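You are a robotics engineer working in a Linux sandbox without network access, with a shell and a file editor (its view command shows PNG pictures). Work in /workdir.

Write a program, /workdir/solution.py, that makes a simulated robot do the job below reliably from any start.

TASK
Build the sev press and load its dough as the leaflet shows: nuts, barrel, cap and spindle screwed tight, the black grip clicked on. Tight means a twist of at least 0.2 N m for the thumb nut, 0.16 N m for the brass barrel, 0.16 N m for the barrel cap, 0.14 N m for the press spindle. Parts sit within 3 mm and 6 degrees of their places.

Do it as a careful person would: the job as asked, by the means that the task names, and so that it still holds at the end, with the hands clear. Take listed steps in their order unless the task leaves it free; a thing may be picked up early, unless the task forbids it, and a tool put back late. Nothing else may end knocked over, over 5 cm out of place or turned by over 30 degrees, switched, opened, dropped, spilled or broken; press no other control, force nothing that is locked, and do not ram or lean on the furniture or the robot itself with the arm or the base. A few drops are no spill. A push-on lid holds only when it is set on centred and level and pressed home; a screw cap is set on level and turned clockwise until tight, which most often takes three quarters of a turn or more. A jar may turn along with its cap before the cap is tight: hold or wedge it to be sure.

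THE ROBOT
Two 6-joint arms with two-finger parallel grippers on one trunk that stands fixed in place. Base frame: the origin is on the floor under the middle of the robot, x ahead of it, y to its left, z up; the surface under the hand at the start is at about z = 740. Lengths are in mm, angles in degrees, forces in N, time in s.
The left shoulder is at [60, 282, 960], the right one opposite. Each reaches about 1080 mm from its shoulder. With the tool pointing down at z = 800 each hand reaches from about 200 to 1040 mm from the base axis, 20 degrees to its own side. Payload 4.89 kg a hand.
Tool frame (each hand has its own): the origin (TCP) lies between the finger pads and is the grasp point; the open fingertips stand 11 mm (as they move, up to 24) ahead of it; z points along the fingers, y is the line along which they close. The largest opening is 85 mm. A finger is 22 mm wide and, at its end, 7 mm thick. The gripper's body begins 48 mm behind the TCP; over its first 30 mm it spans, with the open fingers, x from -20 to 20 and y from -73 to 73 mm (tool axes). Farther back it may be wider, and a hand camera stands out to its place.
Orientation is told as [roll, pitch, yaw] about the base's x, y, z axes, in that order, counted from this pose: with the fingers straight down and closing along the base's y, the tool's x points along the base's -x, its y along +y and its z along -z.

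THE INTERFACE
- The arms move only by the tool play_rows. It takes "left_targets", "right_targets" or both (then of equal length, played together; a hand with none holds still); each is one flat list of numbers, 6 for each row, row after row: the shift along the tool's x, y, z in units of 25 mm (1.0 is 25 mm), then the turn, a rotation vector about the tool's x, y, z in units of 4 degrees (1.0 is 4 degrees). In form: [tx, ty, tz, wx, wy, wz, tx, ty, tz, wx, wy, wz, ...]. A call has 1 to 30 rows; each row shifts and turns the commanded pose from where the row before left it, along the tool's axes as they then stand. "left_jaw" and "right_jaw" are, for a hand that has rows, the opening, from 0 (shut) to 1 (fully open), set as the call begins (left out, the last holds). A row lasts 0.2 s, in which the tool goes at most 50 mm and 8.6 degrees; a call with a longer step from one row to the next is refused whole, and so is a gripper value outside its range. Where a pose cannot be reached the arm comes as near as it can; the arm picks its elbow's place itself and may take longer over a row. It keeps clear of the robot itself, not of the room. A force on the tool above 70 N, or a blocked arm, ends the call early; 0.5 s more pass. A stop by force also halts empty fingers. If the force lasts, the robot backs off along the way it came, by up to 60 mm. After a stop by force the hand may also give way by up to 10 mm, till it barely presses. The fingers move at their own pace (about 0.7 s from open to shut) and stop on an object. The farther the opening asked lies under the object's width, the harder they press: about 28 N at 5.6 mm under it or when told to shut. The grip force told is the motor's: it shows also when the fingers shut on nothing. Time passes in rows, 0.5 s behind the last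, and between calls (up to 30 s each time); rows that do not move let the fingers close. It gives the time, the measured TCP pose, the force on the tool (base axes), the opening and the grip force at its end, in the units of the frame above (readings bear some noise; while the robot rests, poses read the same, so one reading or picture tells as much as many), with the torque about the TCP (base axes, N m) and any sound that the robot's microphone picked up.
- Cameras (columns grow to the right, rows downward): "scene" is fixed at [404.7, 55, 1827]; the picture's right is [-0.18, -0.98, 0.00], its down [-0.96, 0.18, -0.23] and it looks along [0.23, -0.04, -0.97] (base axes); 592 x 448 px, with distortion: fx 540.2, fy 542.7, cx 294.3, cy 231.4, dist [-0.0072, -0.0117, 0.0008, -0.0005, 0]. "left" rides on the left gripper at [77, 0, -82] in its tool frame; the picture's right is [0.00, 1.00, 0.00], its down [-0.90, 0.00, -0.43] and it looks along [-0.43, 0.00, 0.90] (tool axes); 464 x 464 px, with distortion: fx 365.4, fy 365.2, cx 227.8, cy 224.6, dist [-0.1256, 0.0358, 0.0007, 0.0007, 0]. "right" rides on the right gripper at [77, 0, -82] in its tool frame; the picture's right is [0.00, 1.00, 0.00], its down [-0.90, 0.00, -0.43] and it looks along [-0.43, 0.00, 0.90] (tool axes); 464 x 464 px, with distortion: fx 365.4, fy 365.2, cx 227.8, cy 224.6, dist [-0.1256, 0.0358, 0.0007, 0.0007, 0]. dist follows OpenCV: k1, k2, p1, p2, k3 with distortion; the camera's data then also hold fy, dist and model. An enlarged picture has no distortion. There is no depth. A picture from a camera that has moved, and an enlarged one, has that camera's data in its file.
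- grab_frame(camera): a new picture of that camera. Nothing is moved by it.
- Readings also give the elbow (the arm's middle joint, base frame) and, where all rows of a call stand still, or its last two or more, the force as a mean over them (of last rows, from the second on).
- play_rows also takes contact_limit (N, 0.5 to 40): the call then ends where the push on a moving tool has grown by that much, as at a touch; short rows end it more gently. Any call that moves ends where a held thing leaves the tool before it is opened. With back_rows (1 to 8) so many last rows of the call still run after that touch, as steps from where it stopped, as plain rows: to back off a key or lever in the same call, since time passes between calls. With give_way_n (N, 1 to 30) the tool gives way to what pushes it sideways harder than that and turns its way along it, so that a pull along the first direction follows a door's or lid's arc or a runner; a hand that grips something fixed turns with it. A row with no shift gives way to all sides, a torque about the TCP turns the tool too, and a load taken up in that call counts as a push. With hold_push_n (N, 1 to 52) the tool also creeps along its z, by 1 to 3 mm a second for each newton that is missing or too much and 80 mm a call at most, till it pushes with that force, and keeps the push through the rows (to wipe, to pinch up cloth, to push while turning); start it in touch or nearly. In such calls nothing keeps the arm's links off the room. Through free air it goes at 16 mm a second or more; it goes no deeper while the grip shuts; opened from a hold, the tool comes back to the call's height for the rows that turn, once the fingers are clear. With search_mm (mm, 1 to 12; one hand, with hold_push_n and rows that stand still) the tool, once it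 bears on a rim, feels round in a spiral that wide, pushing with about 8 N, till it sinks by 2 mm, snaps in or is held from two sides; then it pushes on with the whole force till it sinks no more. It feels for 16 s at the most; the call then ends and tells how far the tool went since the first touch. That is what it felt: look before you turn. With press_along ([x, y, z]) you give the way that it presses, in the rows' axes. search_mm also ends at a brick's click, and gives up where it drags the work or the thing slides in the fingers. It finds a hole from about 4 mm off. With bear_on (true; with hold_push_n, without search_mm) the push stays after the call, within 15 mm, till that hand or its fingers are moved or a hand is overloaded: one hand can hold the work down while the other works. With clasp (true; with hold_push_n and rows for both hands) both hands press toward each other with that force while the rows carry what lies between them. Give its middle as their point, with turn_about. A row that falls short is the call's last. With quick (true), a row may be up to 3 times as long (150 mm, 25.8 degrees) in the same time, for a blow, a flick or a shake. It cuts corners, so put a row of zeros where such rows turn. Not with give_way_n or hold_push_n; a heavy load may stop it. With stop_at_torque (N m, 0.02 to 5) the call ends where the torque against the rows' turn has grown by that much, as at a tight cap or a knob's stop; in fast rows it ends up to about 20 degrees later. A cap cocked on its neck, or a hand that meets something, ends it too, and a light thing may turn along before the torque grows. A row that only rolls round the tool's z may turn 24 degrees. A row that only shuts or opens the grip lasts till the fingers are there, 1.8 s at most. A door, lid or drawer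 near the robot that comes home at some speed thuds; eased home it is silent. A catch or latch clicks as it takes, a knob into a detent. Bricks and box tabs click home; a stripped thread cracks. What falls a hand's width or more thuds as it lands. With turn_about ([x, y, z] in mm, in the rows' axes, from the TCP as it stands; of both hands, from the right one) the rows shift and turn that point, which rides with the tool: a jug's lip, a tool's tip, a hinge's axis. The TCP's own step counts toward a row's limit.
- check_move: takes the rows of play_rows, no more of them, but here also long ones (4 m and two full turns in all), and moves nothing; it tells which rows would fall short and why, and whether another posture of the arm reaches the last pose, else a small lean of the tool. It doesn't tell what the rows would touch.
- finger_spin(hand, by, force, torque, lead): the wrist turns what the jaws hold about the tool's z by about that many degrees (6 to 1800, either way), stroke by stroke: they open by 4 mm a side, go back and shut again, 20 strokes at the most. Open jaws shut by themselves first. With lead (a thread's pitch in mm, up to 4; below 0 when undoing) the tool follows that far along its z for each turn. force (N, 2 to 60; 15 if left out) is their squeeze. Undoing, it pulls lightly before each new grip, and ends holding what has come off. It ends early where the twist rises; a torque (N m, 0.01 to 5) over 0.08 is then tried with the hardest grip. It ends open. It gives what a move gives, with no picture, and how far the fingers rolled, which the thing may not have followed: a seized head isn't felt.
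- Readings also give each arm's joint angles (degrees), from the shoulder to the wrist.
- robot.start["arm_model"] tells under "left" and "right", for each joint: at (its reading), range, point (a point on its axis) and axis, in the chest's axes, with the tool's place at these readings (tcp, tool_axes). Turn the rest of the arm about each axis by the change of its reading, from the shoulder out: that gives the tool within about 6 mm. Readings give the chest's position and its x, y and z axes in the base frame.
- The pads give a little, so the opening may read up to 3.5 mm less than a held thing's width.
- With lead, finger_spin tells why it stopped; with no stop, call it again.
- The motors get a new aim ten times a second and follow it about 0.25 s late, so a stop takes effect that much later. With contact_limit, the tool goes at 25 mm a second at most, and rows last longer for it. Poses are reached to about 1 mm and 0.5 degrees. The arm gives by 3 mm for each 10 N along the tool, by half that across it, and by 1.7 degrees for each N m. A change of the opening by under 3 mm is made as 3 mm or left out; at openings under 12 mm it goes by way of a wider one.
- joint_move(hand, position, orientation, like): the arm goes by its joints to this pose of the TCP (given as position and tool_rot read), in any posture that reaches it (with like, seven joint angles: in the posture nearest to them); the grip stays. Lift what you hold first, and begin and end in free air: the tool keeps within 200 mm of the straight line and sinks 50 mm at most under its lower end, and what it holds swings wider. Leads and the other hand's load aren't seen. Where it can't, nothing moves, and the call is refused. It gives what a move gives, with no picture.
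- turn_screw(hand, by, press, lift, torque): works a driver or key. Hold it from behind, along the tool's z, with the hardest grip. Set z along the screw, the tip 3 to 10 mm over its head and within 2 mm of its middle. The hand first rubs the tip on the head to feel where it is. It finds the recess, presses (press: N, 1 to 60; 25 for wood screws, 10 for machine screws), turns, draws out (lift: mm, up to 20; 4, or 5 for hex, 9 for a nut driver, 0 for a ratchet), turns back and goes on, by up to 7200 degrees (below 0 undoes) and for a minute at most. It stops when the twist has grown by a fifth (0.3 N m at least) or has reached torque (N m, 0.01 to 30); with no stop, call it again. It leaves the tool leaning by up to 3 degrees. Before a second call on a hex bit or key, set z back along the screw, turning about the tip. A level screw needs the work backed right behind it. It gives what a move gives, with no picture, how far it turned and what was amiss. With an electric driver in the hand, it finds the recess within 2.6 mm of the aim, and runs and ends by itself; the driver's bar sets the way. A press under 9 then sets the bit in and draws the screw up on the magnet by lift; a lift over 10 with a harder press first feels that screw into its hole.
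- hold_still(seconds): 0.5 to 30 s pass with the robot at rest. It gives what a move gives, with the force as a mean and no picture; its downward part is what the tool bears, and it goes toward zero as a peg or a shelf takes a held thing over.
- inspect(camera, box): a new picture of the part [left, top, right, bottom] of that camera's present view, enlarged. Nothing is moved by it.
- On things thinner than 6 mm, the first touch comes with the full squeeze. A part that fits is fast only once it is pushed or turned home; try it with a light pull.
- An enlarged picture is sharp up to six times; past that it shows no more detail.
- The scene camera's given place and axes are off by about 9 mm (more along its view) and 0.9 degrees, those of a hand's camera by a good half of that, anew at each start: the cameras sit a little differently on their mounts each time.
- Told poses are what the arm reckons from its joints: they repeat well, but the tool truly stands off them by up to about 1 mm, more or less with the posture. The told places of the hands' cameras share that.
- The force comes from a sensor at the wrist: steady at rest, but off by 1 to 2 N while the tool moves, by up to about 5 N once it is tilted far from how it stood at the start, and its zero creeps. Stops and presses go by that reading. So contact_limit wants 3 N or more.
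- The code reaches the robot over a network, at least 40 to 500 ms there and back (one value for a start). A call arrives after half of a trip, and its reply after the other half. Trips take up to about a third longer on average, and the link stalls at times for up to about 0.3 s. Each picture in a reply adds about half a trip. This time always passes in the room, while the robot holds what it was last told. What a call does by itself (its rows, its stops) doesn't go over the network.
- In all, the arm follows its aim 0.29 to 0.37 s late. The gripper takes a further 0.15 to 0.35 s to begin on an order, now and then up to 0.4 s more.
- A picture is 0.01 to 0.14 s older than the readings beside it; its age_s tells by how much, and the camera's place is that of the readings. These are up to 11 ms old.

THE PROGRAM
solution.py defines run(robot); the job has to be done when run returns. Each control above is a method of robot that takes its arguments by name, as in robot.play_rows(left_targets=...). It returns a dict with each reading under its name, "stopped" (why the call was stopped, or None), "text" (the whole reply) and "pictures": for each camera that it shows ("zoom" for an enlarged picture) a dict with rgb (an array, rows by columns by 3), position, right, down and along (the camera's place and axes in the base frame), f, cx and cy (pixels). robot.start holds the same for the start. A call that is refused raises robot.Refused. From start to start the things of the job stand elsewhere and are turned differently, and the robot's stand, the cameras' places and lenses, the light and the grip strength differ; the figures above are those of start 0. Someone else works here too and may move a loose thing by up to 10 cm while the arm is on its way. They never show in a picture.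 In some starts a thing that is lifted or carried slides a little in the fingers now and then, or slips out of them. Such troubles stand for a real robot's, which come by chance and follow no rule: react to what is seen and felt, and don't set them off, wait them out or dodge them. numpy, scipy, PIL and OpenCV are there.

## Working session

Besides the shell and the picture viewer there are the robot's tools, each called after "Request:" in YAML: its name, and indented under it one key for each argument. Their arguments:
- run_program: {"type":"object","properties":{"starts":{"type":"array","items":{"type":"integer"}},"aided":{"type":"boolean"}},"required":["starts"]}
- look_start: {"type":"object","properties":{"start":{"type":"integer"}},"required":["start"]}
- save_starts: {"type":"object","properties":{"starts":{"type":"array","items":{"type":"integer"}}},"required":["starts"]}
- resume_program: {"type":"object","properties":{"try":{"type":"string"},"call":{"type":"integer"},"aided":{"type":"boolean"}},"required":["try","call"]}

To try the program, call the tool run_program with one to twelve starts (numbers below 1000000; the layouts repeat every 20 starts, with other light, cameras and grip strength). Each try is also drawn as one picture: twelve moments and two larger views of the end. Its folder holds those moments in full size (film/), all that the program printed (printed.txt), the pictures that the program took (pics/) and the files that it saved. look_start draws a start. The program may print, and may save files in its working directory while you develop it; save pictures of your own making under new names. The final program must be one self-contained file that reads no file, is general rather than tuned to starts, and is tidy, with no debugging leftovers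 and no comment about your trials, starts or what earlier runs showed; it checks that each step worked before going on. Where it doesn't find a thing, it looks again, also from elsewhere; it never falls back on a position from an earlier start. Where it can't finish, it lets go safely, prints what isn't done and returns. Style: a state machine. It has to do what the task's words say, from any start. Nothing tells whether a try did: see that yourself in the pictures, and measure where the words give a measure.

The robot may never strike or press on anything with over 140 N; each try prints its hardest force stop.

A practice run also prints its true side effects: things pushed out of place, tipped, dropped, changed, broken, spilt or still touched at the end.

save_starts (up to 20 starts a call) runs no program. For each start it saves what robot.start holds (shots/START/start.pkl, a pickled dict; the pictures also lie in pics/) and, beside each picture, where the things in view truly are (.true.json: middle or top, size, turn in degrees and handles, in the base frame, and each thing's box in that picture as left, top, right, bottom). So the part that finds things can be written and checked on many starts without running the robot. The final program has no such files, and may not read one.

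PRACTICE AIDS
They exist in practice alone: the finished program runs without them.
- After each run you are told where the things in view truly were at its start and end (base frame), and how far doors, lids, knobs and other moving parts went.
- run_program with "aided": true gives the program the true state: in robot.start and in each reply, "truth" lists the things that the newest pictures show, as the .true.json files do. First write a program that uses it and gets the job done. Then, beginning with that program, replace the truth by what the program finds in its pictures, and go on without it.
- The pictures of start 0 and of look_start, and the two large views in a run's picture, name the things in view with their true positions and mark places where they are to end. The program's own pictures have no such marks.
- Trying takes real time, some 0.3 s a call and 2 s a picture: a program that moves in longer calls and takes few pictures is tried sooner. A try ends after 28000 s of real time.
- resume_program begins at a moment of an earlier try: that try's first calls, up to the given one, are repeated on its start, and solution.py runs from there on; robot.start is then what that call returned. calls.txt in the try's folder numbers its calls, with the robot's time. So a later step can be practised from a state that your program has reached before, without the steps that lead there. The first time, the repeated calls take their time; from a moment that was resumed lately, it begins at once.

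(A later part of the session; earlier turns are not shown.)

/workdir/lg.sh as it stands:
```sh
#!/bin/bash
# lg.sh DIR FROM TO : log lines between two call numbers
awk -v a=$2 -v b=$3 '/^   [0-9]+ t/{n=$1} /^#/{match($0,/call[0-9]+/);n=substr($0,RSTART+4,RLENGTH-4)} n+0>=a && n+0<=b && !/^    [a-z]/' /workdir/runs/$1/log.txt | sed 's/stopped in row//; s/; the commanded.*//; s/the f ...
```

```bash
cd /workdir; ./lg.sh 026_start139 806 810 175; ./lg.sh 026_start139 838 876 175; grep "spin {" runs/026_start139/log.txt | sed 's/left_position.*right_position/rp/; s/right_joint.*chest axes[^f]*//' | cut -c1-500 | sed -n '1,3p;7,9p;13p;19p;25p'
```

```text
   806 t1471.6 r n4  p[792.5,-228.1,811.6] r[18.7,37.5,-71.3] F[-1.1,1.4,0.3] T[-0.25,-0.07,-0.15] w25.9 g36.9   
# fit_part press spindle call806 t1471.6
  FAULT drop at 17/17
   807 t1475.9 r n17  p[718.3,-39.7,974.1] r[-0.3,-40.2,-5.2] F[0.9,1.6,1.1] T[-0.11,0.27,-0.2] w25.9 g36.7   
   808 t1477.0 r n1 jaw=34.9 p[718.4,-39.8,974.1] r[-0.3,-40.2,-4.8] F[1.2,1.5,2.0] T[-0.09,0.32,-0.18] w34.3 g0.0   
   809 t1478.3 r n1 jaw=0 p[718.3,-39.7,974.1] r[-0.3,-40.2,-4.8] F[1.2,1.4,2.3] T[-0.08,0.35,-0.17] w0.0 g29.1   
  SETBACK injected drop
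# recover press spindle call809 t1478.3
   810 t1479.2 r n1  p[718.3,-39.7,974.1] r[-0.3,-40.2,-4.8] F[1.0,1.7,2.0] T[-0.11,0.29,-0.2] w0.0 g29.6   
# locate press spindle call838 t1504.6
   839 t1536.9 l n2 jaw=85 p[449.6,479.8,1069.4] r[0.2,0.3,0.0] F[-0.6,0.5,-1.2] T[-0.06,-0.03,0.01] w85.0 g0.1   
   840 t1539.1 r n7 jaw=85 p[738.9,-41.1,1020.1] r[0.0,0.1,49.4] F[-0.5,-0.4,0.2] T[0.11,-0.1,-0.01] w85.0 g0.0   
   842 t1542.0 r n6 jaw=85 p[738.1,-42.0,1019.1] r[0.0,-0.1,169.3] F[-0.1,-0.4,0.4] T[0.08,-0.03,0.01] w85.0 g0.0   
  > locate.recognise v[841,843] press spindle sc0.69 su123 p[737.9,-42.2,879.9] tilt0.2 yaw-0.0 TRUE [738.0,-41.0,914.0] tilt0 z[880.0,948.0]
# pick press spindle call843 t1542.0
  > grasp None
  > grasp tool40 lean40 Band(width=25.4,height=51.5,depth=5) pad[ 0.   0.  18.9] open39
   844 t1563.3 r n5 jaw=39.4 p[704.0,-34.9,972.9] r[0.2,40.3,168.6] F[1.3,1.6,2.3] T[-0.06,0.36,-0.18] w39.2 g0.1   
  > pick.fit v[841,843,845] press spindle sc0.72 su184 p[738.0,-42.3,880.0] tilt0.3 yaw63.4 TRUE [738.0,-41.0,914.0] tilt0 z[880.0,948.0]
  > pick.fit v[845] press spindle sc0.72 su66 p[738.9,-42.0,880.3] tilt0.7 yaw63.4 TRUE [738.0,-41.0,914.0] tilt0 z[880.0,948.0]
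   846 t1566.5 r n11 contact=4 p[725.9,-39.3,946.5] r[0.3,39.6,168.7] F[1.2,1.4,2.5] T[-0.06,0.36,-0.16] w39.2 g0.0   
   847 t1568.0 r n1 jaw=0 p[725.8,-38.9,946.7] r[0.2,39.6,168.7] F[1.5,3.1,2.7] T[-0.03,0.36,-0.16] w25.5 g36.9   
   848 t1593.1 spin {'hand': 'right','by': -1620.0,'force': 40,'lead': -4} t: 1593.1 left_position: [449.3,479.5,1069.7] left_tool_rot: [0.2,0.3,0.0] left_ft_force: [-0.4,0.0,
   849 t1594.0 r n1  p[716.2,-38.9,964.5] r[4.9,40.1,175.1] F[0.9,1.1,2.5] T[-0.03,0.3,-0.16] w0.0 g29.3   
   850 t1594.9 r n1  p[716.2,-38.9,964.5] r[4.9,40.1,175.1] F[0.9,1.1,2.7] T[-0.02,0.31,-0.16] w0.0 g29.7   
   851 t1595.8 r n1  p[716.2,-38.9,964.5] r[4.9,40.1,175.1] F[0.8,1.1,2.6] T[-0.04,0.3,-0.16] w0.0 g30.7   
   852 t1598.1 spin {'hand': 'right','by': -1620.0,'force': 40,'lead': -4} t: 1598.1 left_position: [449.2,479.5,1069.7] left_tool_rot: [0.2,0.3,0.0] left_ft_force: [-0.3,0.2,
   853 t1599.0 r n1  p[716.2,-38.9,964.5] r[4.9,40.1,175.1] F[0.9,1.1,2.6] T[-0.02,0.32,-0.16] w0.0 g29.7   
   854 t1599.9 r n1  p[716.2,-38.9,964.5] r[4.9,40.1,175.1] F[1.0,1.0,2.6] T[-0.02,0.33,-0.16] w0.0 g30.3   
   855 t1600.8 r n1  p[716.2,-38.9,964.5] r[4.9,40.1,175.1] F[0.9,1.1,2.4] T[-0.02,0.29,-0.17] w0.0 g29.9   
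   856 t1603.0 spin {'hand': 'right','by': -1620.0,'force': 40,'lead': -4} t: 1603.0 left_position: [449.3,479.5,1069.7] left_tool_rot: [0.2,0.3,0.0] left_ft_force: [-0.4,-0.1
   857 t1603.9 r n1  p[716.2,-38.9,964.5] r[4.9,40.1,175.1] F[0.8,1.3,2.6] T[-0.04,0.32,-0.18] w0.0 g29.6   
   858 t1604.8 r n1  p[716.2,-38.9,964.5] r[4.9,40.1,175.1] F[0.9,1.2,2.6] T[-0.04,0.31,-0.17] w0.0 g29.8   
   859 t1605.7 r n1  p[716.2,-38.9,964.5] r[4.9,40.1,175.1] F[0.8,1.0,2.7] T[-0.01,0.33,-0.15] w0.0 g30.4   
   860 t1607.9 spin {'hand': 'right','by': -1620.0,'force': 40,'lead': -4} t: 1607.9 left_position: [449.2,479.6,1069.7] left_tool_rot: [0.2,0.3,0.0] left_ft_force: [-0.4,-0.1
   861 t1608.8 r n1  p[716.2,-38.9,964.5] r[4.9,40.1,175.1] F[0.9,1.2,2.5] T[-0.03,0.31,-0.17] w0.0 g29.5   
   862 t1609.7 r n1  p[716.2,-38.9,964.5] r[4.9,40.1,175.1] F[0.8,1.3,2.7] T[-0.05,0.31,-0.17] w0.0 g29.5   
   863 t1610.6 r n1  p[716.2,-38.9,964.5] r[4.9,40.1,175.1] F[0.9,1.1,2.8] T[-0.02,0.34,-0.16] w0.0 g30.0   
   864 t1612.8 spin {'hand': 'right','by': -1620.0,'force': 40,'lead': -4} t: 1612.8 left_position: [449.3,479.5,1069.7] left_tool_rot: [0.2,0.3,0.0] left_ft_force: [-0.5,-0.2
   865 t1613.8 r n1  p[716.2,-38.9,964.5] r[4.9,40.1,175.1] F[0.8,1.0,2.7] T[-0.02,0.32,-0.16] w0.0 g30.2   
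   866 t1614.7 r n1  p[716.2,-38.9,964.5] r[4.9,40.1,175.1] F[0.8,1.0,2.7] T[-0.01,0.31,-0.15] w0.0 g29.6   
   867 t1615.6 r n1  p[716.1,-38.9,964.5] r[4.9,40.1,175.1] F[0.9,1.1,2.5] T[-0.02,0.31,-0.16] w0.0 g29.3   
   868 t1617.8 spin {'hand': 'right','by': -1620.0,'force': 40,'lead': -4} t: 1617.8 left_position: [449.2,479.5,1069.7] left_tool_rot: [0.2,0.3,0.0] left_ft_force: [-0.5,-0.2
   869 t1618.7 r n1  p[716.2,-38.9,964.5] r[4.9,40.1,175.1] F[1.0,1.2,2.7] T[-0.03,0.34,-0.17] w0.0 g30.1   
   870 t1619.6 r n1  p[716.2,-38.9,964.5] r[4.9,40.1,175.1] F[1.1,1.1,2.6] T[-0.01,0.35,-0.17] w0.0 g29.6   
   871 t1620.5 r n1  p[716.1,-38.9,964.5] r[4.9,40.1,175.1] F[0.9,1.0,2.6] T[-0.02,0.3,-0.15] w0.0 g29.8   
   872 t1622.0 r n4  p[716.2,-38.8,992.6] r[4.9,40.1,175.1] F[1.6,1.4,2.1] T[-0.05,0.37,-0.21] w0.0 g29.5   
   873 t1622.9 r n1  p[716.2,-38.8,992.5] r[4.9,40.1,175.1] F[1.6,1.4,2.3] T[-0.05,0.38,-0.2] w0.0 g29.8   
   874 t1623.8 r n1  p[716.2,-38.8,992.5] r[4.9,40.1,175.1] F[1.6,1.3,2.3] T[-0.05,0.38,-0.19] w0.0 g29.7   
   875 t1624.7 r n1  p[716.2,-38.8,992.5] r[4.9,40.1,175.1] F[1.9,1.3,2.4] T[-0.04,0.43,-0.21] w0.0 g30.2   
  SETBACK it did not come up with the hand
# recover press spindle call875 t1624.7
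   876 t1625.6 r n1  p[716.2,-38.8,992.5] r[4.9,40.1,175.1] F[1.8,1.4,2.5] T[-0.05,0.42,-0.22] w0.0 g29.6   
   848 t1593.1 spin {'hand': 'right', 'by': -1620.0, 'force': 40, 'lead': -4} t: 1593.1 rp: [716.2, -39.0, 964.5] right_tool_rot: [4.9, 40.1, 175.2] right_ft_force: [0.9, 1.0, 2.7] right_ft_torque: [-0.03, 0.3, -0.17] right_gripper_width: 0.0 right_gripper_force: 30.1 fingers rolled: -181.0 strokes: 3 stopped: the grip shut on nothing
   852 t1598.1 spin {'hand': 'right', 'by': -1620.0, 'force': 40, 'lead': -4} t: 1598.1 rp: [716.2, -38.9, 964.5] right_tool_rot: [4.9, 40.1, 175.1] right_ft_force: [0.9, 1.0, 2.6] right_mean force: [0.88, 1.09, 2.59] right_ft_torque: [-0.01, 0.31, -0.15] right_gripper_width: 0.0 right_gripper_force: 29.8 fingers rolled: 0.0 strokes: 0 stopped: the jaws are shut, and hold nothing
   856 t1603.0 spin {'hand': 'right', 'by': -1620.0, 'force': 40, 'lead': -4} t: 1603.0 rp: [716.2, -38.9, 964.5] right_tool_rot: [4.9, 40.1, 175.1] right_ft_force: [1.1, 1.1, 2.5] right_mean force: [0.86, 1.09, 2.59] right_ft_torque: [-0.03, 0.33, -0.15] right_gripper_width: 0.0 right_gripper_force: 29.8 fingers rolled: 0.0 strokes: 0 stopped: the jaws are shut, and hold nothing
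   915 t1754.4 spin {'hand': 'right', 'by': -1620.0, 'force': 40, 'lead': -4} t: 1754.4 rp: [723.4, -56.4, 965.6] right_tool_rot: [38.5, 8.6, -45.9] right_ft_force: [-0.9, 0.7, 2.1] right_mean force: [-0.97, 0.7, 3.64] right_ft_torque: [-0.2, 0.07, -0.13] right_gripper_width: 0.0 right_gripper_force: 30.2 fingers rolled: -113.0 strokes: 3 stopped: the grip shut on nothing
   919 t1760.2 spin {'hand': 'right', 'by': -1620.0, 'force': 40, 'lead': -4} t: 1760.2 rp: [723.2, -56.7, 965.3] right_tool_rot: [38.5, 8.6, -45.9] right_ft_force: [-0.5, 1.0, 1.8] right_mean force: [-0.87, 0.73, 2.5] right_ft_torque: [-0.22, 0.1, -0.11] right_gripper_width: 0.0 right_gripper_force: 29.5 fingers rolled: 0.0 strokes: 0 stopped: the jaws are shut, and hold nothing
   923 t1765.1 spin {'hand': 'right', 'by': -1620.0, 'force': 40, 'lead': -4} t: 1765.1 rp: [723.2, -56.7, 965.3] right_tool_rot: [38.5, 8.6, -45.9] right_ft_force: [-0.5, 0.8, 2.4] right_mean force: [-0.68, 0.87, 2.04] right_ft_torque: [-0.22, 0.11, -0.1] right_gripper_width: 0.0 right_gripper_force: 29.6 fingers rolled: 0.0 strokes: 0 stopped: the jaws are shut, and hold nothing
   983 t1930.8 spin {'hand': 'right', 'by': -1620.0, 'force': 40, 'lead': -4} t: 1930.8 rp: [728.9, -61.5, 965.8] right_tool_rot: [38.7, -10.2, -4.0] right_ft_force: [-0.8, 0.5, 1.3] right_mean force: [-1.11, 0.86, 2.68] right_ft_torque: [-0.18, -0.03, -0.12] right_gripper_width: 0.0 right_gripper_force: 29.9 fingers rolled: -166.0 strokes: 3 stopped: the grip shut on nothing
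   1049 t2078.9 spin {'hand': 'right', 'by': -1620.0, 'force': 40, 'lead': -4} t: 2078.9 rp: [715.1, -37.6, 965.9] right_tool_rot: [9.0, 40.0, 178.5] right_ft_force: [0.9, 1.6, 2.3] right_ft_torque: [-0.06, 0.29, -0.19] right_gripper_width: 0.0 right_gripper_force: 29.9 fingers rolled: -191.0 strokes: 3 stopped: the grip shut on nothing
   1115 t2218.6 spin {'hand': 'right', 'by': -1620.0, 'force': 40, 'lead': -4} t: 2218.6 rp: [726.4, -54.6, 954.1] right_tool_rot: [-35.0, 22.7, 170.9] right_ft_force: [-1.2, 1.6, 0.9] right_ft_torque: [-0.27, 0.01, -0.23] right_gripper_width: 26.9 right_gripper_force: 37.1 fingers rolled: -301.0 strokes: 3 stopped: it has come off its thread and is still held
```

```bash
cd /workdir; grep -l "FAULT undo" runs/*/log.txt; for f in $(grep -l "FAULT undo" runs/*/log.txt); do echo $f; grep -A22 "FAULT undo" $f | grep "^#\|spin {\|SETBACK" | sed 's/t: [0-9.]* left_position.*chest axes[^f]*//' | cut -c1-220; done | head -70
```

```text
runs/019_start37/log.txt
runs/019_start50/log.txt
runs/019_start37/log.txt
# locate thumb nut call381 t650.2
# pick thumb nut call386 t661.0
   392 t746.8 spin {'hand': 'right', 'by': -1800, 'force': 40, 'lead': -1.25} fingers rolled: -731.0 strokes: 6
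  SETBACK it did not come up with the hand
# recover thumb nut call396 t751.4
runs/019_start50/log.txt
# locate thumb nut call417 t688.9
# pick thumb nut call422 t697.9
   427 t780.0 spin {'hand': 'right', 'by': -1800, 'force': 40, 'lead': -1.25} fingers rolled: -790.0 strokes: 6
  SETBACK it did not come up with the hand
# recover thumb nut call431 t784.2
```

```bash
cd /workdir; ./lg.sh 026_start137 660 680 185 | grep -v "^   [0-9]* t[0-9.]* [lr] n[367]  p\[[4-7].*1,\?07[45]"; ./lg.sh 026_start137 703 756 185 | grep -v ",107[45]\.[0-9]\]"
```

```text
# locate barrel cap call660 t1215.3
   661 t1232.1 l n2 jaw=85 p[449.1,480.6,1070.3] r[-0.2,0.1,0.1] F[-0.1,-0.5,0.4] T[0.05,-0.06,0.01] w85.1 g0.1   
   662 t1234.5 r n8 jaw=85 p[637.2,-67.5,852.3] r[0.0,0.3,50.2] F[-0.2,-1.1,-0.4] T[0.13,-0.02,0.01] w85.1 g0.0   
   664 t1237.0 r n6 jaw=85 p[636.0,-68.1,852.2] r[-0.2,0.4,170.2] F[-0.1,-1.3,-0.7] T[0.21,-0.01,0.0] w85.1 g0.1   
  > locate.recognise v[663,665] barrel cap sc0.66 su132 p[637.6,-66.5,761.2] tilt179.5 yaw-180.0 TRUE [638.0,-67.0,750.0] tilt180 z[740.0,760.0]
# pick barrel cap call665 t1237.0
  > grasp None
  > grasp None
  > grasp tool40 lean140 Band(width=58,height=7,depth=5) pad[ 0.   0.  14.2] open72
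   666 t1245.9 r n12 jaw=72 p[644.7,-97.3,791.5] r[0.2,-40.5,101.9] F[2.2,-2.2,0.8] T[0.14,0.19,0.14] w72.3 g0.1   
  > pick.fit v[663,665,667] barrel cap sc0.68 su202 p[637.7,-66.5,761.1] tilt179.9 yaw-92.9 TRUE [638.0,-67.0,750.0] tilt180 z[740.0,760.0]
  > pick.fit v[667] barrel cap sc0.62 su74 p[637.8,-66.7,761.1] tilt180.0 yaw-92.9 TRUE [638.0,-67.0,750.0] tilt180 z[740.0,760.0]
   668 t1249.2 r n11 contact=4 p[638.9,-75.4,764.4] r[0.0,-40.1,102.1] F[2.3,-2.2,0.6] T[0.18,0.21,0.15] w72.3 g0.1   
   669 t1250.2 r n1  p[639.6,-76.0,765.6] r[0.0,-40.1,102.1] F[1.7,-1.9,0.1] T[0.17,0.16,0.08] w72.3 g0.0   
   670 t1251.2 r n1  p[640.2,-75.0,764.5] r[0.0,-40.1,102.1] F[2.1,-2.0,0.2] T[0.19,0.19,0.13] w72.3 g0.1   
   671 t1252.2 r n1  p[638.8,-75.7,764.5] r[0.0,-40.1,102.1] F[2.1,-1.6,0.3] T[0.16,0.21,0.14] w72.3 g0.0   
   672 t1254.3 r n1 jaw=0 p[638.7,-75.7,764.9] r[0.0,-40.1,102.0] F[2.1,-1.9,0.6] T[0.15,0.2,0.15] w58.1 g23.4   
   673 t1255.9 r n4  p[638.4,-75.2,792.9] r[0.0,-40.0,102.0] F[2.5,-1.9,-1.1] T[0.22,0.25,0.17] w58.1 g24.4   
# set_down barrel cap call673 t1255.9
   674 t1261.5 r n23  p[508.8,26.0,801.1] r[0.9,68.0,-59.3] F[4.9,-2.1,0.6] T[-0.09,0.11,0.46] w57.8 g23.4   
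  > see_load.fit v[675] barrel cap sc0.44 su30 p[505.3,31.8,793.7] tilt69.9 yaw-22.7 TRUE [500.0,40.0,797.0] tilt72 z[759.0,836.0]
  > see_load.best_fit v[675] barrel cap sc0.64 su90 p[504.9,32.4,795.2] tilt72.3 yaw-19.6 TRUE [500.0,40.0,797.0] tilt72 z[759.0,836.0]
   676 t1264.9 r n10 contact=4 p[508.0,26.7,774.0] r[-1.0,68.0,-61.0] F[4.8,-2.4,1.8] T[-0.02,0.16,0.41] w57.8 g23.7 STOP  10 : touch
   677 t1266.3 r n1 jaw=70.8 p[508.0,26.6,774.0] r[-1.0,68.0,-61.0] F[4.6,-2.4,1.8] T[-0.07,0.11,0.37] w71.3 g0.0   
   678 t1267.7 r n3  p[524.3,-2.3,787.6] r[-0.9,68.0,-60.9] F[4.3,-2.2,1.2] T[-0.06,0.12,0.33] w71.3 g0.1   
# survey barrel cap call678 t1267.7
   679 t1272.2 r n18 jaw=85 p[450.7,-479.6,1068.2] r[0.0,-0.1,0.0] F[0.0,-1.6,-0.6] T[0.21,0.01,0.01] w85.1 g0.1   
   680 t1275.6 l n8  p[425.9,145.3,1015.0] r[-0.1,12.0,20.0] F[0.0,0.4,0.6] T[-0.05,-0.02,0.01] w85.1 g0.0   
   680 t1275.6 r n8  p[424.7,-355.3,1014.9] r[0.3,12.1,20.1] F[0.9,-2.1,-0.7] T[0.27,0.14,-0.04] w85.1 g0.1   
# locate barrel cap call703 t1291.8
   704 t1312.0 r n9 jaw=85 p[448.9,-479.6,1069.7] r[0.1,-0.1,-0.2] F[0.2,-1.8,-0.9] T[0.23,0.03,0.01] w85.1 g0.1   
   705 t1314.7 l n9 jaw=85 p[482.2,82.9,851.3] r[-0.1,0.0,-54.3] F[0.1,0.5,0.4] T[-0.08,-0.01,-0.02] w85.1 g0.1   
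   707 t1316.9 l n6 jaw=85 p[483.3,82.7,852.8] r[-0.1,-0.1,-174.5] F[-0.7,-0.2,0.6] T[0.04,-0.13,0.0] w85.1 g0.0   
  > locate.recognise v[706,708] barrel cap sc0.55 su91 p[481.6,83.9,748.4] tilt0.3 yaw0.0 TRUE [482.0,83.0,750.0] tilt180 z[740.0,760.0]
# pick barrel cap call708 t1316.9
  > grasp tool0 lean0 Band(width=58,height=7,depth=5) pad[ 0.   0.  14.2] open72
   709 t1322.8 l n2 jaw=72 p[481.1,83.5,804.2] r[-0.4,0.3,-160.9] F[-0.1,0.1,1.2] T[-0.04,-0.04,-0.01] w72.3 g0.2   
  > pick.fit v[706,708,710] barrel cap sc0.56 su139 p[481.6,83.8,748.3] tilt0.3 yaw-86.1 TRUE [482.0,83.0,750.0] tilt180 z[740.0,760.0]
  > pick.fit v[710] barrel cap sc0.54 su52 p[481.7,83.7,748.2] tilt0.3 yaw-86.1 TRUE [482.0,83.0,750.0] tilt180 z[740.0,760.0]
   711 t1326.1 l n11 contact=4 p[481.4,83.8,769.5] r[0.0,0.0,-160.9] F[-0.1,0.3,0.4] T[-0.07,-0.06,0.0] w72.3 g0.0   
   712 t1328.2 l n1 jaw=0 p[481.4,83.7,769.6] r[-0.1,0.0,-161.2] F[-0.2,0.2,0.4] T[-0.03,-0.04,0.02] w58.1 g23.6   
   713 t1329.8 l n4  p[481.7,83.9,797.8] r[0.0,0.0,-161.2] F[-0.2,0.1,-0.9] T[-0.03,-0.06,-0.01] w58.1 g23.1   
# fit_part barrel cap call713 t1329.8
   714 t1334.2 l n13  p[702.4,32.8,932.3] r[-0.1,0.0,-88.3] F[-0.4,0.0,-0.8] T[-0.02,-0.09,0.0] w58.1 g23.9   
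  > see_load.fit v[715] barrel cap sc0.45 su40 p[701.9,33.1,910.8] tilt0.3 yaw-13.3 TRUE [702.0,33.0,913.0] tilt180 z[903.0,923.0]
  > see_load.best_fit v[715] barrel cap sc0.46 su42 p[701.8,33.2,910.9] tilt0.4 yaw-13.0 TRUE [702.0,33.0,913.0] tilt180 z[903.0,923.0]
  > see_press.best_fit v[716,715] press sc0.70 su473 p[702.2,32.9,740.1] tilt0.0 yaw47.2 TRUE [703.0,32.0,774.0] tilt0 z[740.0,808.0]
  > see_seat.fit v[715] brass barrel sc0.71 su81 p[702.4,32.8,803.1] tilt0.0 yaw47.2 TRUE [703.0,32.0,835.0] tilt0 z[803.0,868.0]
   717 t1339.3 l n3  p[702.4,32.8,895.9] r[0.4,-0.1,-87.8] F[-0.1,-0.3,-0.3] T[0.03,-0.04,0.01] w58.1 g23.8   
   718 t1340.3 l n1  p[703.0,32.7,895.9] r[-0.1,0.1,-88.4] F[0.2,0.2,-0.6] T[-0.04,-0.01,0.02] w58.1 g24.1   
   719 t1341.6 l n5 contact=4 p[703.2,32.1,894.2] r[0.2,-0.6,-88.4] F[-0.4,0.1,0.7] T[-0.03,-0.05,0.0] w58.1 g24.0 STOP  4 : touch
   720 t1343.1 l n5 contact=4 p[702.8,32.0,894.3] r[0.3,-0.1,-88.4] F[0.4,-0.4,0.9] T[-0.01,0.0,0.02] w58.1 g23.7 STOP  4 : touch
   721 t1360.5 l n2 hold=5 search=3 p[702.2,29.9,893.8] r[0.0,-0.1,-87.4] F[1.7,0.4,3.7] T[0.0,-0.04,0.01] w58.1 g23.6   t: 1360.5 left_position: [702.2,29.9,893.8] left_tool_rot: [0.0,
   722 t1361.8 l n5 contact=4 p[701.7,29.7,893.6] r[0.1,-0.1,-88.8] F[0.4,-0.7,1.2] T[0.01,-0.01,0.0] w58.1 g23.9 STOP  4 : touch
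   723 t1363.1 l n2  p[702.3,32.5,904.9] r[-0.1,-0.5,-88.9] F[-0.4,-0.2,-0.6] T[0.03,-0.09,0.0] w58.1 g22.9   
# fit_part barrel cap call723 t1363.1
   724 t1364.1 l n1  p[702.4,32.7,932.9] r[0.0,-0.1,-87.9] F[-0.6,0.1,-0.6] T[-0.01,-0.12,0.0] w58.1 g24.3   
  > see_load.fit v[725] barrel cap sc0.47 su41 p[702.4,33.2,911.5] tilt0.3 yaw-12.9 TRUE [703.0,33.0,914.0] tilt180 z[903.0,924.0]
  > see_load.best_fit v[725] barrel cap sc0.48 su43 p[702.4,33.5,911.8] tilt0.6 yaw-13.5 TRUE [703.0,33.0,914.0] tilt180 z[903.0,924.0]
  > see_press.best_fit v[726,725] press sc0.71 su479 p[702.5,33.1,740.0] tilt0.0 yaw47.2 TRUE [703.0,32.0,774.0] tilt0 z[740.0,808.0]
  > see_seat.fit v[725] brass barrel sc0.70 su80 p[702.6,33.1,803.0] tilt0.0 yaw47.2 TRUE [703.0,32.0,835.0] tilt0 z[803.0,868.0]
   727 t1368.5 l n3  p[703.0,32.5,895.5] r[0.5,-0.2,-87.9] F[-0.2,0.1,0.2] T[-0.01,-0.06,0.03] w58.1 g23.4   
   728 t1369.5 l n1  p[702.1,32.9,895.9] r[0.5,-0.2,-87.9] F[-0.1,-0.1,0.1] T[0.03,-0.06,0.0] w58.1 g23.3   
   729 t1370.5 l n1  p[703.2,32.6,895.7] r[-0.2,-0.5,-87.9] F[0.1,0.2,-0.3] T[-0.04,-0.01,0.0] w58.1 g23.3   
   730 t1372.0 l n5 contact=4 p[702.8,32.6,893.6] r[0.5,-0.2,-87.9] F[-0.7,-0.2,-0.1] T[0.04,-0.12,0.01] w58.1 g23.8 STOP  4 : touch
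   731 t1373.4 l n5 contact=4 p[703.1,32.7,893.8] r[-0.1,-0.5,-87.9] F[0.3,-0.2,1.2] T[0.05,-0.06,0.0] w58.1 g23.6 STOP  4 : touch
   732 t1390.8 l n2 hold=5 search=3 p[705.5,31.4,893.3] r[0.0,-0.4,-88.8] F[-0.3,2.3,5.6] T[0.0,-0.08,0.02] w57.8 g24.2   t: 1390.8 left_position: [705.5,31.4,893.3] left_tool_rot: [0.0
   733 t1392.1 l n4 contact=4 p[705.4,31.5,893.4] r[0.1,-0.5,-87.2] F[-0.1,0.1,2.4] T[-0.02,-0.06,0.01] w57.8 g23.4 STOP  3 : touch
   734 t1393.3 l n2  p[702.5,32.5,903.8] r[0.2,0.0,-87.2] F[-0.6,-0.5,-1.6] T[0.07,-0.12,0.0] w57.8 g23.3   
# set_down barrel cap call734 t1393.3
   735 t1396.8 l n12  p[500.4,39.6,786.8] r[0.1,0.0,-90.2] F[-0.3,0.0,0.2] T[0.01,-0.05,0.01] w57.8 g23.4   
  > see_load.fit v[736] barrel cap sc0.48 su44 p[500.2,39.8,765.9] tilt0.3 yaw-15.2 TRUE [500.0,40.0,768.0] tilt179 z[758.0,779.0]
  > see_load.best_fit v[736] barrel cap sc0.50 su48 p[500.1,40.4,766.7] tilt1.1 yaw-14.4 TRUE [500.0,40.0,768.0] tilt179 z[758.0,779.0]
   737 t1399.4 l n9 contact=4 p[500.0,39.8,768.3] r[0.1,0.0,-90.2] F[-0.3,-0.1,1.8] T[0.02,-0.11,0.02] w57.8 g23.2 STOP  7 : touch
   738 t1400.6 l n5 contact=4 p[500.0,39.8,768.3] r[0.1,0.0,-89.9] F[-0.1,0.3,1.8] T[-0.08,-0.08,0.01] w57.8 g23.0 STOP  3 : touch
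   739 t1402.5 l n1 jaw=70.8 p[500.0,39.8,768.4] r[0.1,0.0,-89.9] F[-0.3,0.4,1.5] T[-0.06,-0.07,0.01] w71.3 g0.1   
   740 t1403.9 l n3  p[499.8,39.9,803.3] r[0.1,0.0,-89.9] F[-0.2,0.2,0.1] T[-0.02,-0.05,-0.02] w71.3 g0.1   
# locate barrel cap call740 t1403.9
   741 t1405.8 l n2 jaw=85 p[499.8,39.7,862.5] r[-0.2,0.1,-87.6] F[0.0,0.0,0.0] T[-0.01,-0.03,0.0] w85.1 g0.0   
   743 t1408.0 l n6 jaw=85 p[499.7,40.4,862.4] r[-0.1,0.1,32.7] F[-0.5,0.4,0.1] T[-0.08,-0.09,0.02] w85.1 g0.0   
  > locate.recognise v[742,744] barrel cap sc0.66 su127 p[499.3,40.6,760.2] tilt179.8 yaw180.0 TRUE [500.0,40.0,750.0] tilt180 z[740.0,760.0]
# pick barrel cap call744 t1408.0
  > grasp None
  > grasp None
  > grasp tool40 lean140 Band(width=58,height=7,depth=5) pad[ 0.   0.  14.2] open72
   745 t1413.8 l n7 jaw=72 p[468.2,37.1,790.7] r[-0.3,-40.2,7.0] F[-1.7,1.1,0.7] T[-0.11,-0.18,-0.15] w72.3 g0.0   
  > pick.fit v[742,744,746] barrel cap sc0.68 su200 p[499.2,40.6,760.1] tilt179.9 yaw96.8 TRUE [500.0,40.0,750.0] tilt180 z[740.0,760.0]
  > pick.fit v[746] barrel cap sc0.60 su69 p[498.5,40.6,760.2] tilt179.7 yaw96.8 TRUE [500.0,40.0,750.0] tilt180 z[740.0,760.0]
   747 t1417.1 l n11 contact=4 p[490.1,39.5,764.3] r[-0.3,-40.1,7.1] F[-1.8,0.9,1.0] T[-0.14,-0.15,-0.14] w72.3 g0.0   
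   748 t1419.4 l n1 jaw=0 p[490.2,39.4,764.7] r[-0.2,-39.9,6.8] F[-1.9,0.8,1.0] T[-0.11,-0.13,-0.12] w58.1 g23.4   
   749 t1421.0 l n4  p[490.4,39.4,792.6] r[-0.2,-39.9,6.8] F[-1.9,1.0,-1.2] T[-0.12,-0.24,-0.15] w58.1 g23.7   
# set_down barrel cap call749 t1421.0
   750 t1426.1 l n21  p[499.7,56.6,799.7] r[-0.5,68.0,89.6] F[1.7,1.1,0.7] T[0.27,0.11,-0.24] w58.1 g23.6   
  > see_load.fit v[751] barrel cap sc0.58 su87 p[499.7,50.3,791.7] tilt72.1 yaw-179.9 TRUE [500.0,40.0,795.0] tilt72 z[753.0,837.0]
  > see_load.best_fit v[751] barrel cap sc0.64 su92 p[499.6,50.1,791.2] tilt72.2 yaw-179.9 TRUE [500.0,40.0,795.0] tilt72 z[753.0,837.0]
   752 t1429.4 l n9 contact=4 p[499.8,56.1,775.6] r[0.8,67.9,90.7] F[1.7,1.2,1.8] T[0.18,0.11,-0.24] w58.1 g23.6 STOP  9 : touch
   753 t1430.8 l n1 jaw=71.1 p[499.8,56.1,775.6] r[0.7,67.9,90.7] F[1.2,1.4,1.9] T[0.22,0.08,-0.17] w71.6 g0.0   
   754 t1432.2 l n3  p[500.2,88.9,788.7] r[0.7,67.9,90.7] F[2.1,1.5,1.2] T[0.14,0.09,-0.3] w71.6 g0.0   
# survey barrel cap call754 t1432.2
   755 t1436.9 l n19 jaw=85 p[450.8,481.0,1069.2] r[-0.2,0.0,-0.2] F[-0.6,0.0,1.0] T[0.02,-0.11,0.0] w85.1 g0.1   
   756 t1439.2 l n7  p[424.7,194.6,1014.1] r[0.2,12.0,-20.0] F[0.2,0.0,0.6] T[-0.02,-0.02,0.01] w85.1 g0.1   
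   756 t1439.2 r n7  p[424.5,-305.8,1015.2] r[0.1,12.0,-20.0] F[1.1,-2.0,-1.0] T[0.28,0.17,-0.03] w85.1 g0.1   
```

```bash
cd /workdir; cat src/h_plan.py
```

```text
# ---------------------------------------------------------------- the leaflet's steps, and plans for them

Thread = collections.namedtuple("Thread", "pitch turns tight")
Band = collections.namedtuple("Band", "width height depth")  # where the pads take a part, and how deep at best
Grasp = collections.namedtuple("Grasp", "pose hold band opening")


class Step:
    """A part to fit. Heights are those of its foot over the table: entry is where it first meets its seat,
    rest where it sits when only set on, home where it ends. lean is how far the hand may lean from the
    part's axis, and drop how far the part may slide home by itself."""

    def __init__(self, shape, seat, entry, rest, home=None, at=(0, 0, 0), lean=0, drop=0.0, thread=None):
        self.shape, self.seat, self.at = shape, seat, np.array(at, float)
        self.entry, self.rest, self.home = entry, rest, home or rest
        self.lean, self.drop, self.thread = lean, drop, thread


STEPS = [
    Step(DISH, BASE, 16, 12, drop=3),
    *[Step(SLEEVE, BASE, 68, 12, at=at, lean=60, drop=30) for at in STUDS],
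    Step(CRADLE, BASE, 68, 54, drop=3),
    *[Step(NUT, BASE, 68, 68, 62, at=at, thread=Thread(1.25, 4, 0.2)) for at in STUDS],
    Step(DIE, CRADLE, 68, 62, drop=3),
    Step(BARREL, CRADLE, 74, 69, 63, thread=Thread(3, 2, 0.16)),
    Step(DOUGH, BARREL, 128.5, 65, drop=47),
    Step(PISTON, BARREL, 128.5, 103, drop=19),
    Step(CAP, BARREL, 128.5, 128, 121.5, thread=Thread(3, 2, 0.16)),
    Step(SPINDLE, CAP, 143.5, 140, 126, lean=65, thread=Thread(4, 3.5, 0.14)),
    Step(GRIP, SPINDLE, 194, 185, 184, lean=10)]

BANDS = {
    DISH: [Band(74, 18, 6)], SLEEVE: [Band(18, 33, 9), Band(18, 21, 9)],
    CRADLE: [Band(68, 5, 3.3), Band(56, 11.6, 2.4)], NUT: [Band(25.8, 9.5, 5)],
    DIE: [Band(48.8, 9.5, 2.6), Band(48.8, 4, 3)],
    BARREL: [Band(49.4, 48, 10), Band(49.4, 34, 10)], DOUGH: [Band(38, 30, 6), Band(38, 19, 9)],
    PISTON: [Band(41, 16.5, 4), Band(41, 11, 6)], CAP: [Band(58, 7, 5), Band(25, 17, 4)],
    SPINDLE: [Band(25.4, 51.5, 5), Band(10, 32, 5), Band(10, 63.5, 4), Band(10, 16, 5)], GRIP: [Band(55, 19, 8)]}
APPROACH, RELEASE_ROOM = 35.0, 9.0
TOPPLING_TILT = 72  # a flat part that is stood on its rim at this tilt falls the right way up


def cheapest(options, further_cost):
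    """Of (cost, option) pairs, the option that costs least in all; None if all cost infinitely much."""
    best, least = None, np.inf
    for cost, option in sorted(options, key=lambda pair: pair[0]):
        if cost > least - 0.7:
            break
        total = cost + further_cost(option)
        if total < least:
            best, least = option, total
    return best


def posture_cost(arm, pose, spin):
    posture = arm.posture(pose)
    if posture.margin < 4 or any(pose.near(missed, 60, 14) for missed in arm.missed):
        return np.inf
    return max(30 - posture.margin, 0) / 8 + abs(posture.spin - spin) / 120 + max(abs(posture.spin) - 150, 0) / 5


def backed_off(pose, distance):
    return pose.moved(-distance * pose.axis)


def coaxial_pose(shape, foot):
    """The tool straight over an upright part, ready to take it."""
    band = BANDS[shape][0]
    return Pose(foot + (band.height - band.depth + fingertip_lead(band.width)) * EZ, TOOL_DOWN)


def stances(item):
    """The poses that fit what was seen: a round part has no yaw, and some have no right end."""
    shape, axis = item.shape, item.pose.axis
    if shape.period:
        return [item.pose]
    axes = [end for end in (axis, -axis) if end[2] > -0.4] if shape in REVERSIBLE else [axis]
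    return [Pose(item.middle - end * shape.height / 2, turn(EZ, bearing(end)) @ turn(EY, angle_between(end, EZ)))
            for end in axes]


def pad_spots(band, lean):
    """Where on the pads a part may be taken, as (cost, depth, aside). Across its axis it needs more depth."""
    across = min(abs(lean), 180 - abs(lean))
    depths = [band.depth] + [depth for depth in (6, 3, 2, 1) if depth < band.depth - 0.9 and across < 25 * depth + 30]
    return [(band.depth - depth + 0.3 * abs(aside), depth, aside)
            for depth in depths for aside in ((0, -4, 4, -6.5, 6.5) if across else (0,))]


def plan_grasp(world, arm, item, end_tilt, most_lean, usable):
    """The best grasp that lets the part be put down at that tilt, and that usable(load, band) accepts."""
    shape, options, verdicts, spin = item.shape, [], {}, arm.spin
    leans = [lean for lean in range(-150, 151, 10) if abs(abs(lean) - end_tilt) <= most_lean]
    for pose, lean, side in itertools.product(stances(item), leans, range(0, 360, 15)):
        R = turn(EZ, side) @ turn(EY, lean) @ TOOL_DOWN
        tool = Pose(item.middle + 10 * EZ, pose.R @ R)
        if tool.tilt < 122 or abs(tool.R[2, 1]) > 0.55:
            continue
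        cost = 0.003 * ((180 - tool.tilt) ** 2 + (abs(lean) - end_tilt) ** 2) + posture_cost(arm, tool, spin)
        for rank, band in enumerate(BANDS[shape] if np.isfinite(cost) else []):
            tipping = 0.8 * abs(band.height - shape.height / 2) if shape is DOUGH and abs(lean) > 20 else 0
            for (extra, depth, aside), room in itertools.product(pad_spots(band, lean), (14, 8)):
                hold = Pose([aside, 0, fingertip_lead(band.width) - depth]) @ Pose(band.height * EZ, R).inverse()
                grasp = Grasp(pose, hold, band, min(band.width + room, FULL_OPENING))
                kind = band, lean, depth, aside, side if shape is CRADLE else 0
                options.append((cost + 4 * rank + tipping + extra + (14 - room) / 3, (grasp, kind)))

    def further_cost(option):
        grasp, kind = option
        load, tool = Item(shape, grasp.hold), grasp.pose @ grasp.hold.inverse()
        if kind not in verdicts and load.distance(hand_balls(round(grasp.band.width + 3))[:, :3]).min() < 0:
            verdicts[kind] = False
        if verdicts.get(kind) is False:
            return np.inf
        shut = world.clearance(arm, [tool], grasp.band.width, but=item)
        if shut < 0.4:
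            return np.inf
        wide = world.clearance(arm, [backed_off(tool, back) for back in (0, 10, 22, APPROACH)], grasp.opening)
        if wide < 0.8:
            return np.inf
        if kind not in verdicts:
            verdicts[kind] = bool(usable(load, grasp.band))
        return 2 * max(5 - wide, 0) + 3 * max(1.5 - shut, 0) if verdicts[kind] else np.inf

    best = cheapest(options, further_cost)
    return best and best[0]


def least_lift(world, arm, tool, width, most):
    """How far above that pose the hand has to stop, to hold and to open. None if that is more than most."""
    def gap(lift):
        return min(world.clearance(arm, [tool.moved(lift * EZ)], opening)
                   for opening in (width, min(width + RELEASE_ROOM, FULL_OPENING)))

    lift, room = most, gap(most)
    if room < 0.4:
        return None
    while lift > 0:
        lower = max(lift - max(room - 0.5, 0.5), 0)
        room = gap(lower)
        if room < 0.4:
            break
        lift = lower
    return lift


def hover_height(world, step):
    """From here the camera sees past the part in the hand to its seat."""
    return max(step.entry + min(12 + 1.2 * step.shape.radius, 42), world.press.shape.height + 20)


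def perches(step):
    """Where on the press, in its own frame, the part may have come to rest after a fall."""
    on_base = [56 * heading(angle) + 10 * EZ for angle in range(0, 360, 45)]
    return [step.at + step.rest * EZ, step.at + step.entry * EZ, 14 * EZ, *on_base]


def first_turn(load):
    """How far a part is turned to start its thread; a leaning hand has less room for that."""
    return 90 if load.pose.tilt > 170 else 45


def reaches(arm, point):
    return arm.posture(arm.spun(Pose(point + 70 * EZ, TOOL_DOWN), 0)).margin > 8


def can_finish(world, arm, step):
    """Whether the hand reaches straight down on the part from above its seat."""
    above = coaxial_pose(step.shape, world.press.pose.apply(step.at + hover_height(world, step) * EZ))
    return arm.posture(arm.spun(above, 0)).margin > 6


def plan_fitting(world, arm, step, load, width):
    """The tool's pose with the held part over its seat, or None if this hand cannot fit it so."""
    if not can_finish(world, arm, step):
        return None
    foot, hover, spin = world.press.pose.apply(step.at + step.rest * EZ), hover_height(world, step), arm.spin
    options = []
    for yaw in range(0, 360, 120 if step.shape is CRADLE else 15):
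        turns = np.linspace(0, first_turn(load), 4) if step.thread else [0]
        tools = [Pose(foot, turn(EZ, yaw - turned) @ world.press.pose.R) @ load.pose.inverse() for turned in turns]
        above = tools[0].moved((hover - step.rest) * EZ)
        spins = [arm.posture(tool).spin for tool in tools]
        if np.ptp(spins) < 180:
            options.append((posture_cost(arm, above, spin), (above, tools)))

    def further_cost(option):
        above, tools = option
        lift = least_lift(world, arm, tools[0], width, step.drop)
        if lift is None or world.clearance(arm, [above], width) < FREE_AIR:
            return np.inf
        poses = [tool.moved(lift * EZ) for tool in tools]
        poses += [backed_off(poses[-1], back) for back in (15, APPROACH)]
        room = world.clearance(arm, poses, min(width + RELEASE_ROOM, FULL_OPENING))
        return 0.2 * lift + 0.6 * max(5 - room, 0) * (lift < 1) if room > 0.4 else np.inf

    best = cheapest([option for option in options if np.isfinite(option[0])], further_cost)
    return best and best[0]


def resting_tilts(shape):
    """The tilts at which a part may be set down, the more useful first."""
    return [79] if shape is SPINDLE else [0, 90 if shape.can_lie else TOPPLING_TILT]


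def plan_setting_down(world, arm, spots, load, width, tilt, short):
    """The tool's pose that sets the held part on a free spot at that tilt, or None. The hand may have to
    stop that much short of the pose."""
    pitch = min(np.arange(-70, 71.0), key=lambda pitch: 0.05 * abs(pitch) + abs(
        angle_between(tool_rotation(0, pitch) @ load.pose.axis, EZ) - tilt))
    options, spin = [], arm.spin
    for (rank, spot), yaw in itertools.product(enumerate(spots[:8:2]), range(0, 360, 30)):
        tool = Pose(R=tool_rotation(yaw, pitch))
        part = Item(load.shape, tool @ load.pose)
        tool = tool.moved(spot - [*part.middle[:2], part.lowest])
        if abs(part.pose.tilt - tilt) < 6:
            turned_away = 5 * load.shape.can_lie * part.pose.axis[0]  # it is taken anew from its top end
            options.append((rank + turned_away + posture_cost(arm, tool.moved(20 * EZ), spin), tool))

    def further_cost(tool):
        lift = least_lift(world, arm, tool, width, short + 8 * (tilt == TOPPLING_TILT))
        free = lift is not None and world.clearance(arm, [tool.moved(40 * EZ)], FULL_OPENING) > FREE_AIR
        return lift if free else np.inf

    return cheapest([option for option in options if np.isfinite(option[0])], further_cost)
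```

```bash
cd /workdir; grep -n "^#\|FAULT\|SETBACK" runs/026_start130/log.txt | sed -n '/cradle/,$p' | cut -c1-100 | head -30; cat src/f_world.py
```

```text
173:# locate cradle call137 t214.6
177:# pick cradle call141 t221.8
179:  FAULT flip
186:# set_down cradle call146 t234.5
193:# survey cradle call151 t247.1
229:# locate cradle call176 t270.1
234:# pick cradle call181 t309.0
245:# set_down cradle call187 t323.0
252:# survey cradle call192 t333.4
253:  SETBACK there is no free way for the hand
272:# recover cradle call192 t333.4
275:# survey cradle call194 t338.4
276:  SETBACK there is no free way for the hand
295:# recover cradle call194 t338.4
298:# survey cradle call196 t342.8
299:  SETBACK there is no free way for the hand
318:# recover cradle call196 t342.8
321:# survey cradle call198 t347.1
322:  SETBACK there is no free way for the hand
341:# recover cradle call198 t347.1
344:# survey cradle call200 t349.7
345:  SETBACK there is no free way for the hand
364:# recover cradle call200 t349.7
367:# survey cradle call202 t352.2
368:  SETBACK there is no free way for the hand
387:# recover cradle call202 t352.2
390:# survey cradle call204 t354.7
391:  SETBACK there is no free way for the hand
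410:# recover cradle call204 t354.7
413:# survey cradle call206 t357.2


# ---------------------------------------------------------------- the room, and ways through it

BODY_BALLS = np.array([(0, y, -66, 24) for y in (-52, -26, 0, 26, 52)]
                      + [(0, 0, z, 46) for z in range(-115, -290, -29)]
                      + [(83, 0, -96, 29), (55, 0, -108, 16), (-45, 0, -103, 29)], float)
JOINT_RADIUS, FREE_AIR = 62.0, 12.0
OVER_ALL_PARTS = TABLE_HEIGHT + 76  # no loose part reaches higher, wherever it may have been moved


@functools.lru_cache(maxsize=None)
def hand_balls(opening):
    """The hand as balls (x, y, z, radius) in the tool's frame."""
    blocks = finger_blocks(opening)
    points = np.vstack([block.surface(4 if k % 3 == 0 else 9) for k, block in enumerate(blocks)])
    return np.vstack([np.c_[points, np.zeros(len(points))], BODY_BALLS])


class World:
    """What is known of the things on the table."""

    def __init__(self):
        self.press = Item(BASE, Pose())  # all that is built so far, as one thing
        self.built = [(BASE, np.zeros(3))]  # each of its parts, and where that sits in the base's frame
        self.loose, self.furniture, self.cloths = [], [], None

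    @property
    def fitted(self):
        return [Item(shape, self.press.pose @ Pose(at)) for shape, at in self.built]

    @property
    def things(self):
        return self.fitted + self.loose + self.furniture

    def add_to_press(self, shape, at):
        self.built.append((shape, at))
        solids = [solid.shifted(offset) for part, offset in self.built for solid in part.solids]
        self.press = Item(Shape("press", "red", solids, 3.0, 360), self.press.pose)

    def around(self, part):
        return in_the_way([item for item in self.things if item is not part], part.middle)

    def ground_under(self, part):
        """The height of the board that the part lies wholly on, or else of the table."""
        shadow = part.cloud * [1, 1, 0] + (TABLE_HEIGHT + 1) * EZ
        on_board = any(item.shape is BOARD and item.distance(shadow).max() < 0 for item in self.furniture)
        return TABLE_HEIGHT + BOARD.height * on_board

    def gap(self, points, radii, but=None, floor=TABLE_HEIGHT):
        """The least distance from these balls to anything, up to a little over FREE_AIR."""
        least = min((points[:, 2] - radii).min() - floor, 2 * FREE_AIR)
        if self.cloths:
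            least = min(least, max((self.cloths.distance(points) - radii).min(), 1.0))
        for item in self.things:
            close = item.gap(points) - radii < least
            if item is not but and close.any():
                least = min(least, (item.distance(points[close]) - radii[close]).min())
        return least

    def clearance(self, arm, poses, opening, load=None, but=None, floor=TABLE_HEIGHT):
        """How near the hand comes to anything at these poses; negative also if one is out of reach."""
        postures = [arm.posture(pose) for pose in poses]
        if min(posture.margin for posture in postures) < 0:
            return -100.0
        balls = hand_balls(round(opening))
        if load is not None:
            points = load.cloud[::3]
            balls = np.vstack([balls, np.c_[points, np.zeros(len(points))]])
        points = [pose.apply(balls[:, :3]) for pose in poses] + [posture.joints for posture in postures]
        radii = np.r_[np.tile(balls[:, 3], len(poses)), [JOINT_RADIUS] * 2 * len(poses)]
        return self.gap(np.vstack(points), radii, but, floor)

    def route(self, arm, start, goal, opening, shift):
        """Poses that lead to the goal: straight if that is free, else up, across and down."""
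        def clearance(a, b):
            far = np.linalg.norm((b.p - a.p)[:2]) > 115
            return self.clearance(arm, [a] + arm.line(a, b, 14), opening, arm.load,
                                  floor=OVER_ALL_PARTS if far else TABLE_HEIGHT)

        def raised(pose, height, drawn_in):
            inward = unit((arm.column - pose.p) * [1, 1, 0]) * drawn_in
            return Pose([*(pose.p + inward)[:2], max(height, pose.p[2])], pose.R)

        if clearance(start, goal) >= FREE_AIR:
            return arm.line(start, goal, shift)
        leaving, arriving = (min(clearance(pose, pose), FREE_AIR) - 3 for pose in (start, goal))
        for drawn_in in (0, 25, 60, 110):
            for height in np.arange(min(start.p[2], goal.p[2]) + 15, TABLE_HEIGHT + 400, 20):
                up, down = raised(start, height, drawn_in), raised(goal, height, drawn_in)
                if (clearance(up, down) >= FREE_AIR and clearance(start, up) >= leaving
                        and clearance(down, goal) >= max(arriving, -5)):
                    corners = start, up, down, goal
                    legs = [arm.line(a, b, shift) for a, b in zip(corners, corners[1:]) if not a.near(b, 0.01, 0.01)]
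                    return [pose for leg in legs for pose in leg + leg[-1:]]  # a pause keeps each corner sharp
        raise Setback("there is no free way for the hand")

    def travel(self, arm, goal, opening=None):
        """Goes to the goal by a free way."""
        poses = self.route(arm, arm.pose, goal, max(arm.opening, opening or 0), 36 if arm.load else ROW_SHIFT)
        stopped = arm.follow(poses, opening)
        if stopped:
            raise Setback(f"a move was stopped ({stopped})")
        if not arm.pose.near(goal, 8, 4):
            arm.missed.append(goal)
            raise Setback("the arm does not get there")

    def viewpoints(self, arm, point, height, spins):
        """Poses above the point from which the camera sees it, at as many of these spins as are free."""
        best = []
        outward = unit((point - arm.column) * [1, 1, 0])
        for lift, drawn_in, lean in ((0, 0, 0), (30, 0, 0), (0, 25, 12), (40, 35, 12), (70, 50, 20), (110, 70, 25)):
            pose = Pose(point + (height + lift) * EZ - drawn_in * outward,
                        turn(np.cross(outward, EZ), lean) @ TOOL_DOWN)
            poses = [arm.spun(pose, spin) for spin in spins]
            poses = [pose for pose in poses if arm.posture(pose).margin > 8
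                     and self.clearance(arm, [pose], FULL_OPENING, floor=OVER_ALL_PARTS) >= FREE_AIR]
            if len(poses) == len(spins):
                return poses
            best = max(best, poses, key=len)
        if not best:
            raise Setback("there is no place to look from")
        return best

    def free_spots(self, arms, radius):
        """Places on the bare table that both hands reach, with that much room; the handiest first."""
        spots = np.array([(x, y, TABLE_HEIGHT + 5) for x in range(380, 700, 20) for y in range(-300, 460, 20)])
        obstacles = self.things + ([self.cloths] if self.cloths else [])
        room = np.min([thing.distance(spots) for thing in obstacles], axis=0) - radius
        merit = np.minimum(room, 80) - 0.25 * np.linalg.norm(spots - self.press.pose.p, axis=1)
        return [spots[k] - 5 * EZ for k in np.argsort(-merit) if room[k] > 25
                and all(arm.posture(Pose(spots[k] + 120 * EZ, TOOL_DOWN)).margin > 30 for arm in arms)]
```

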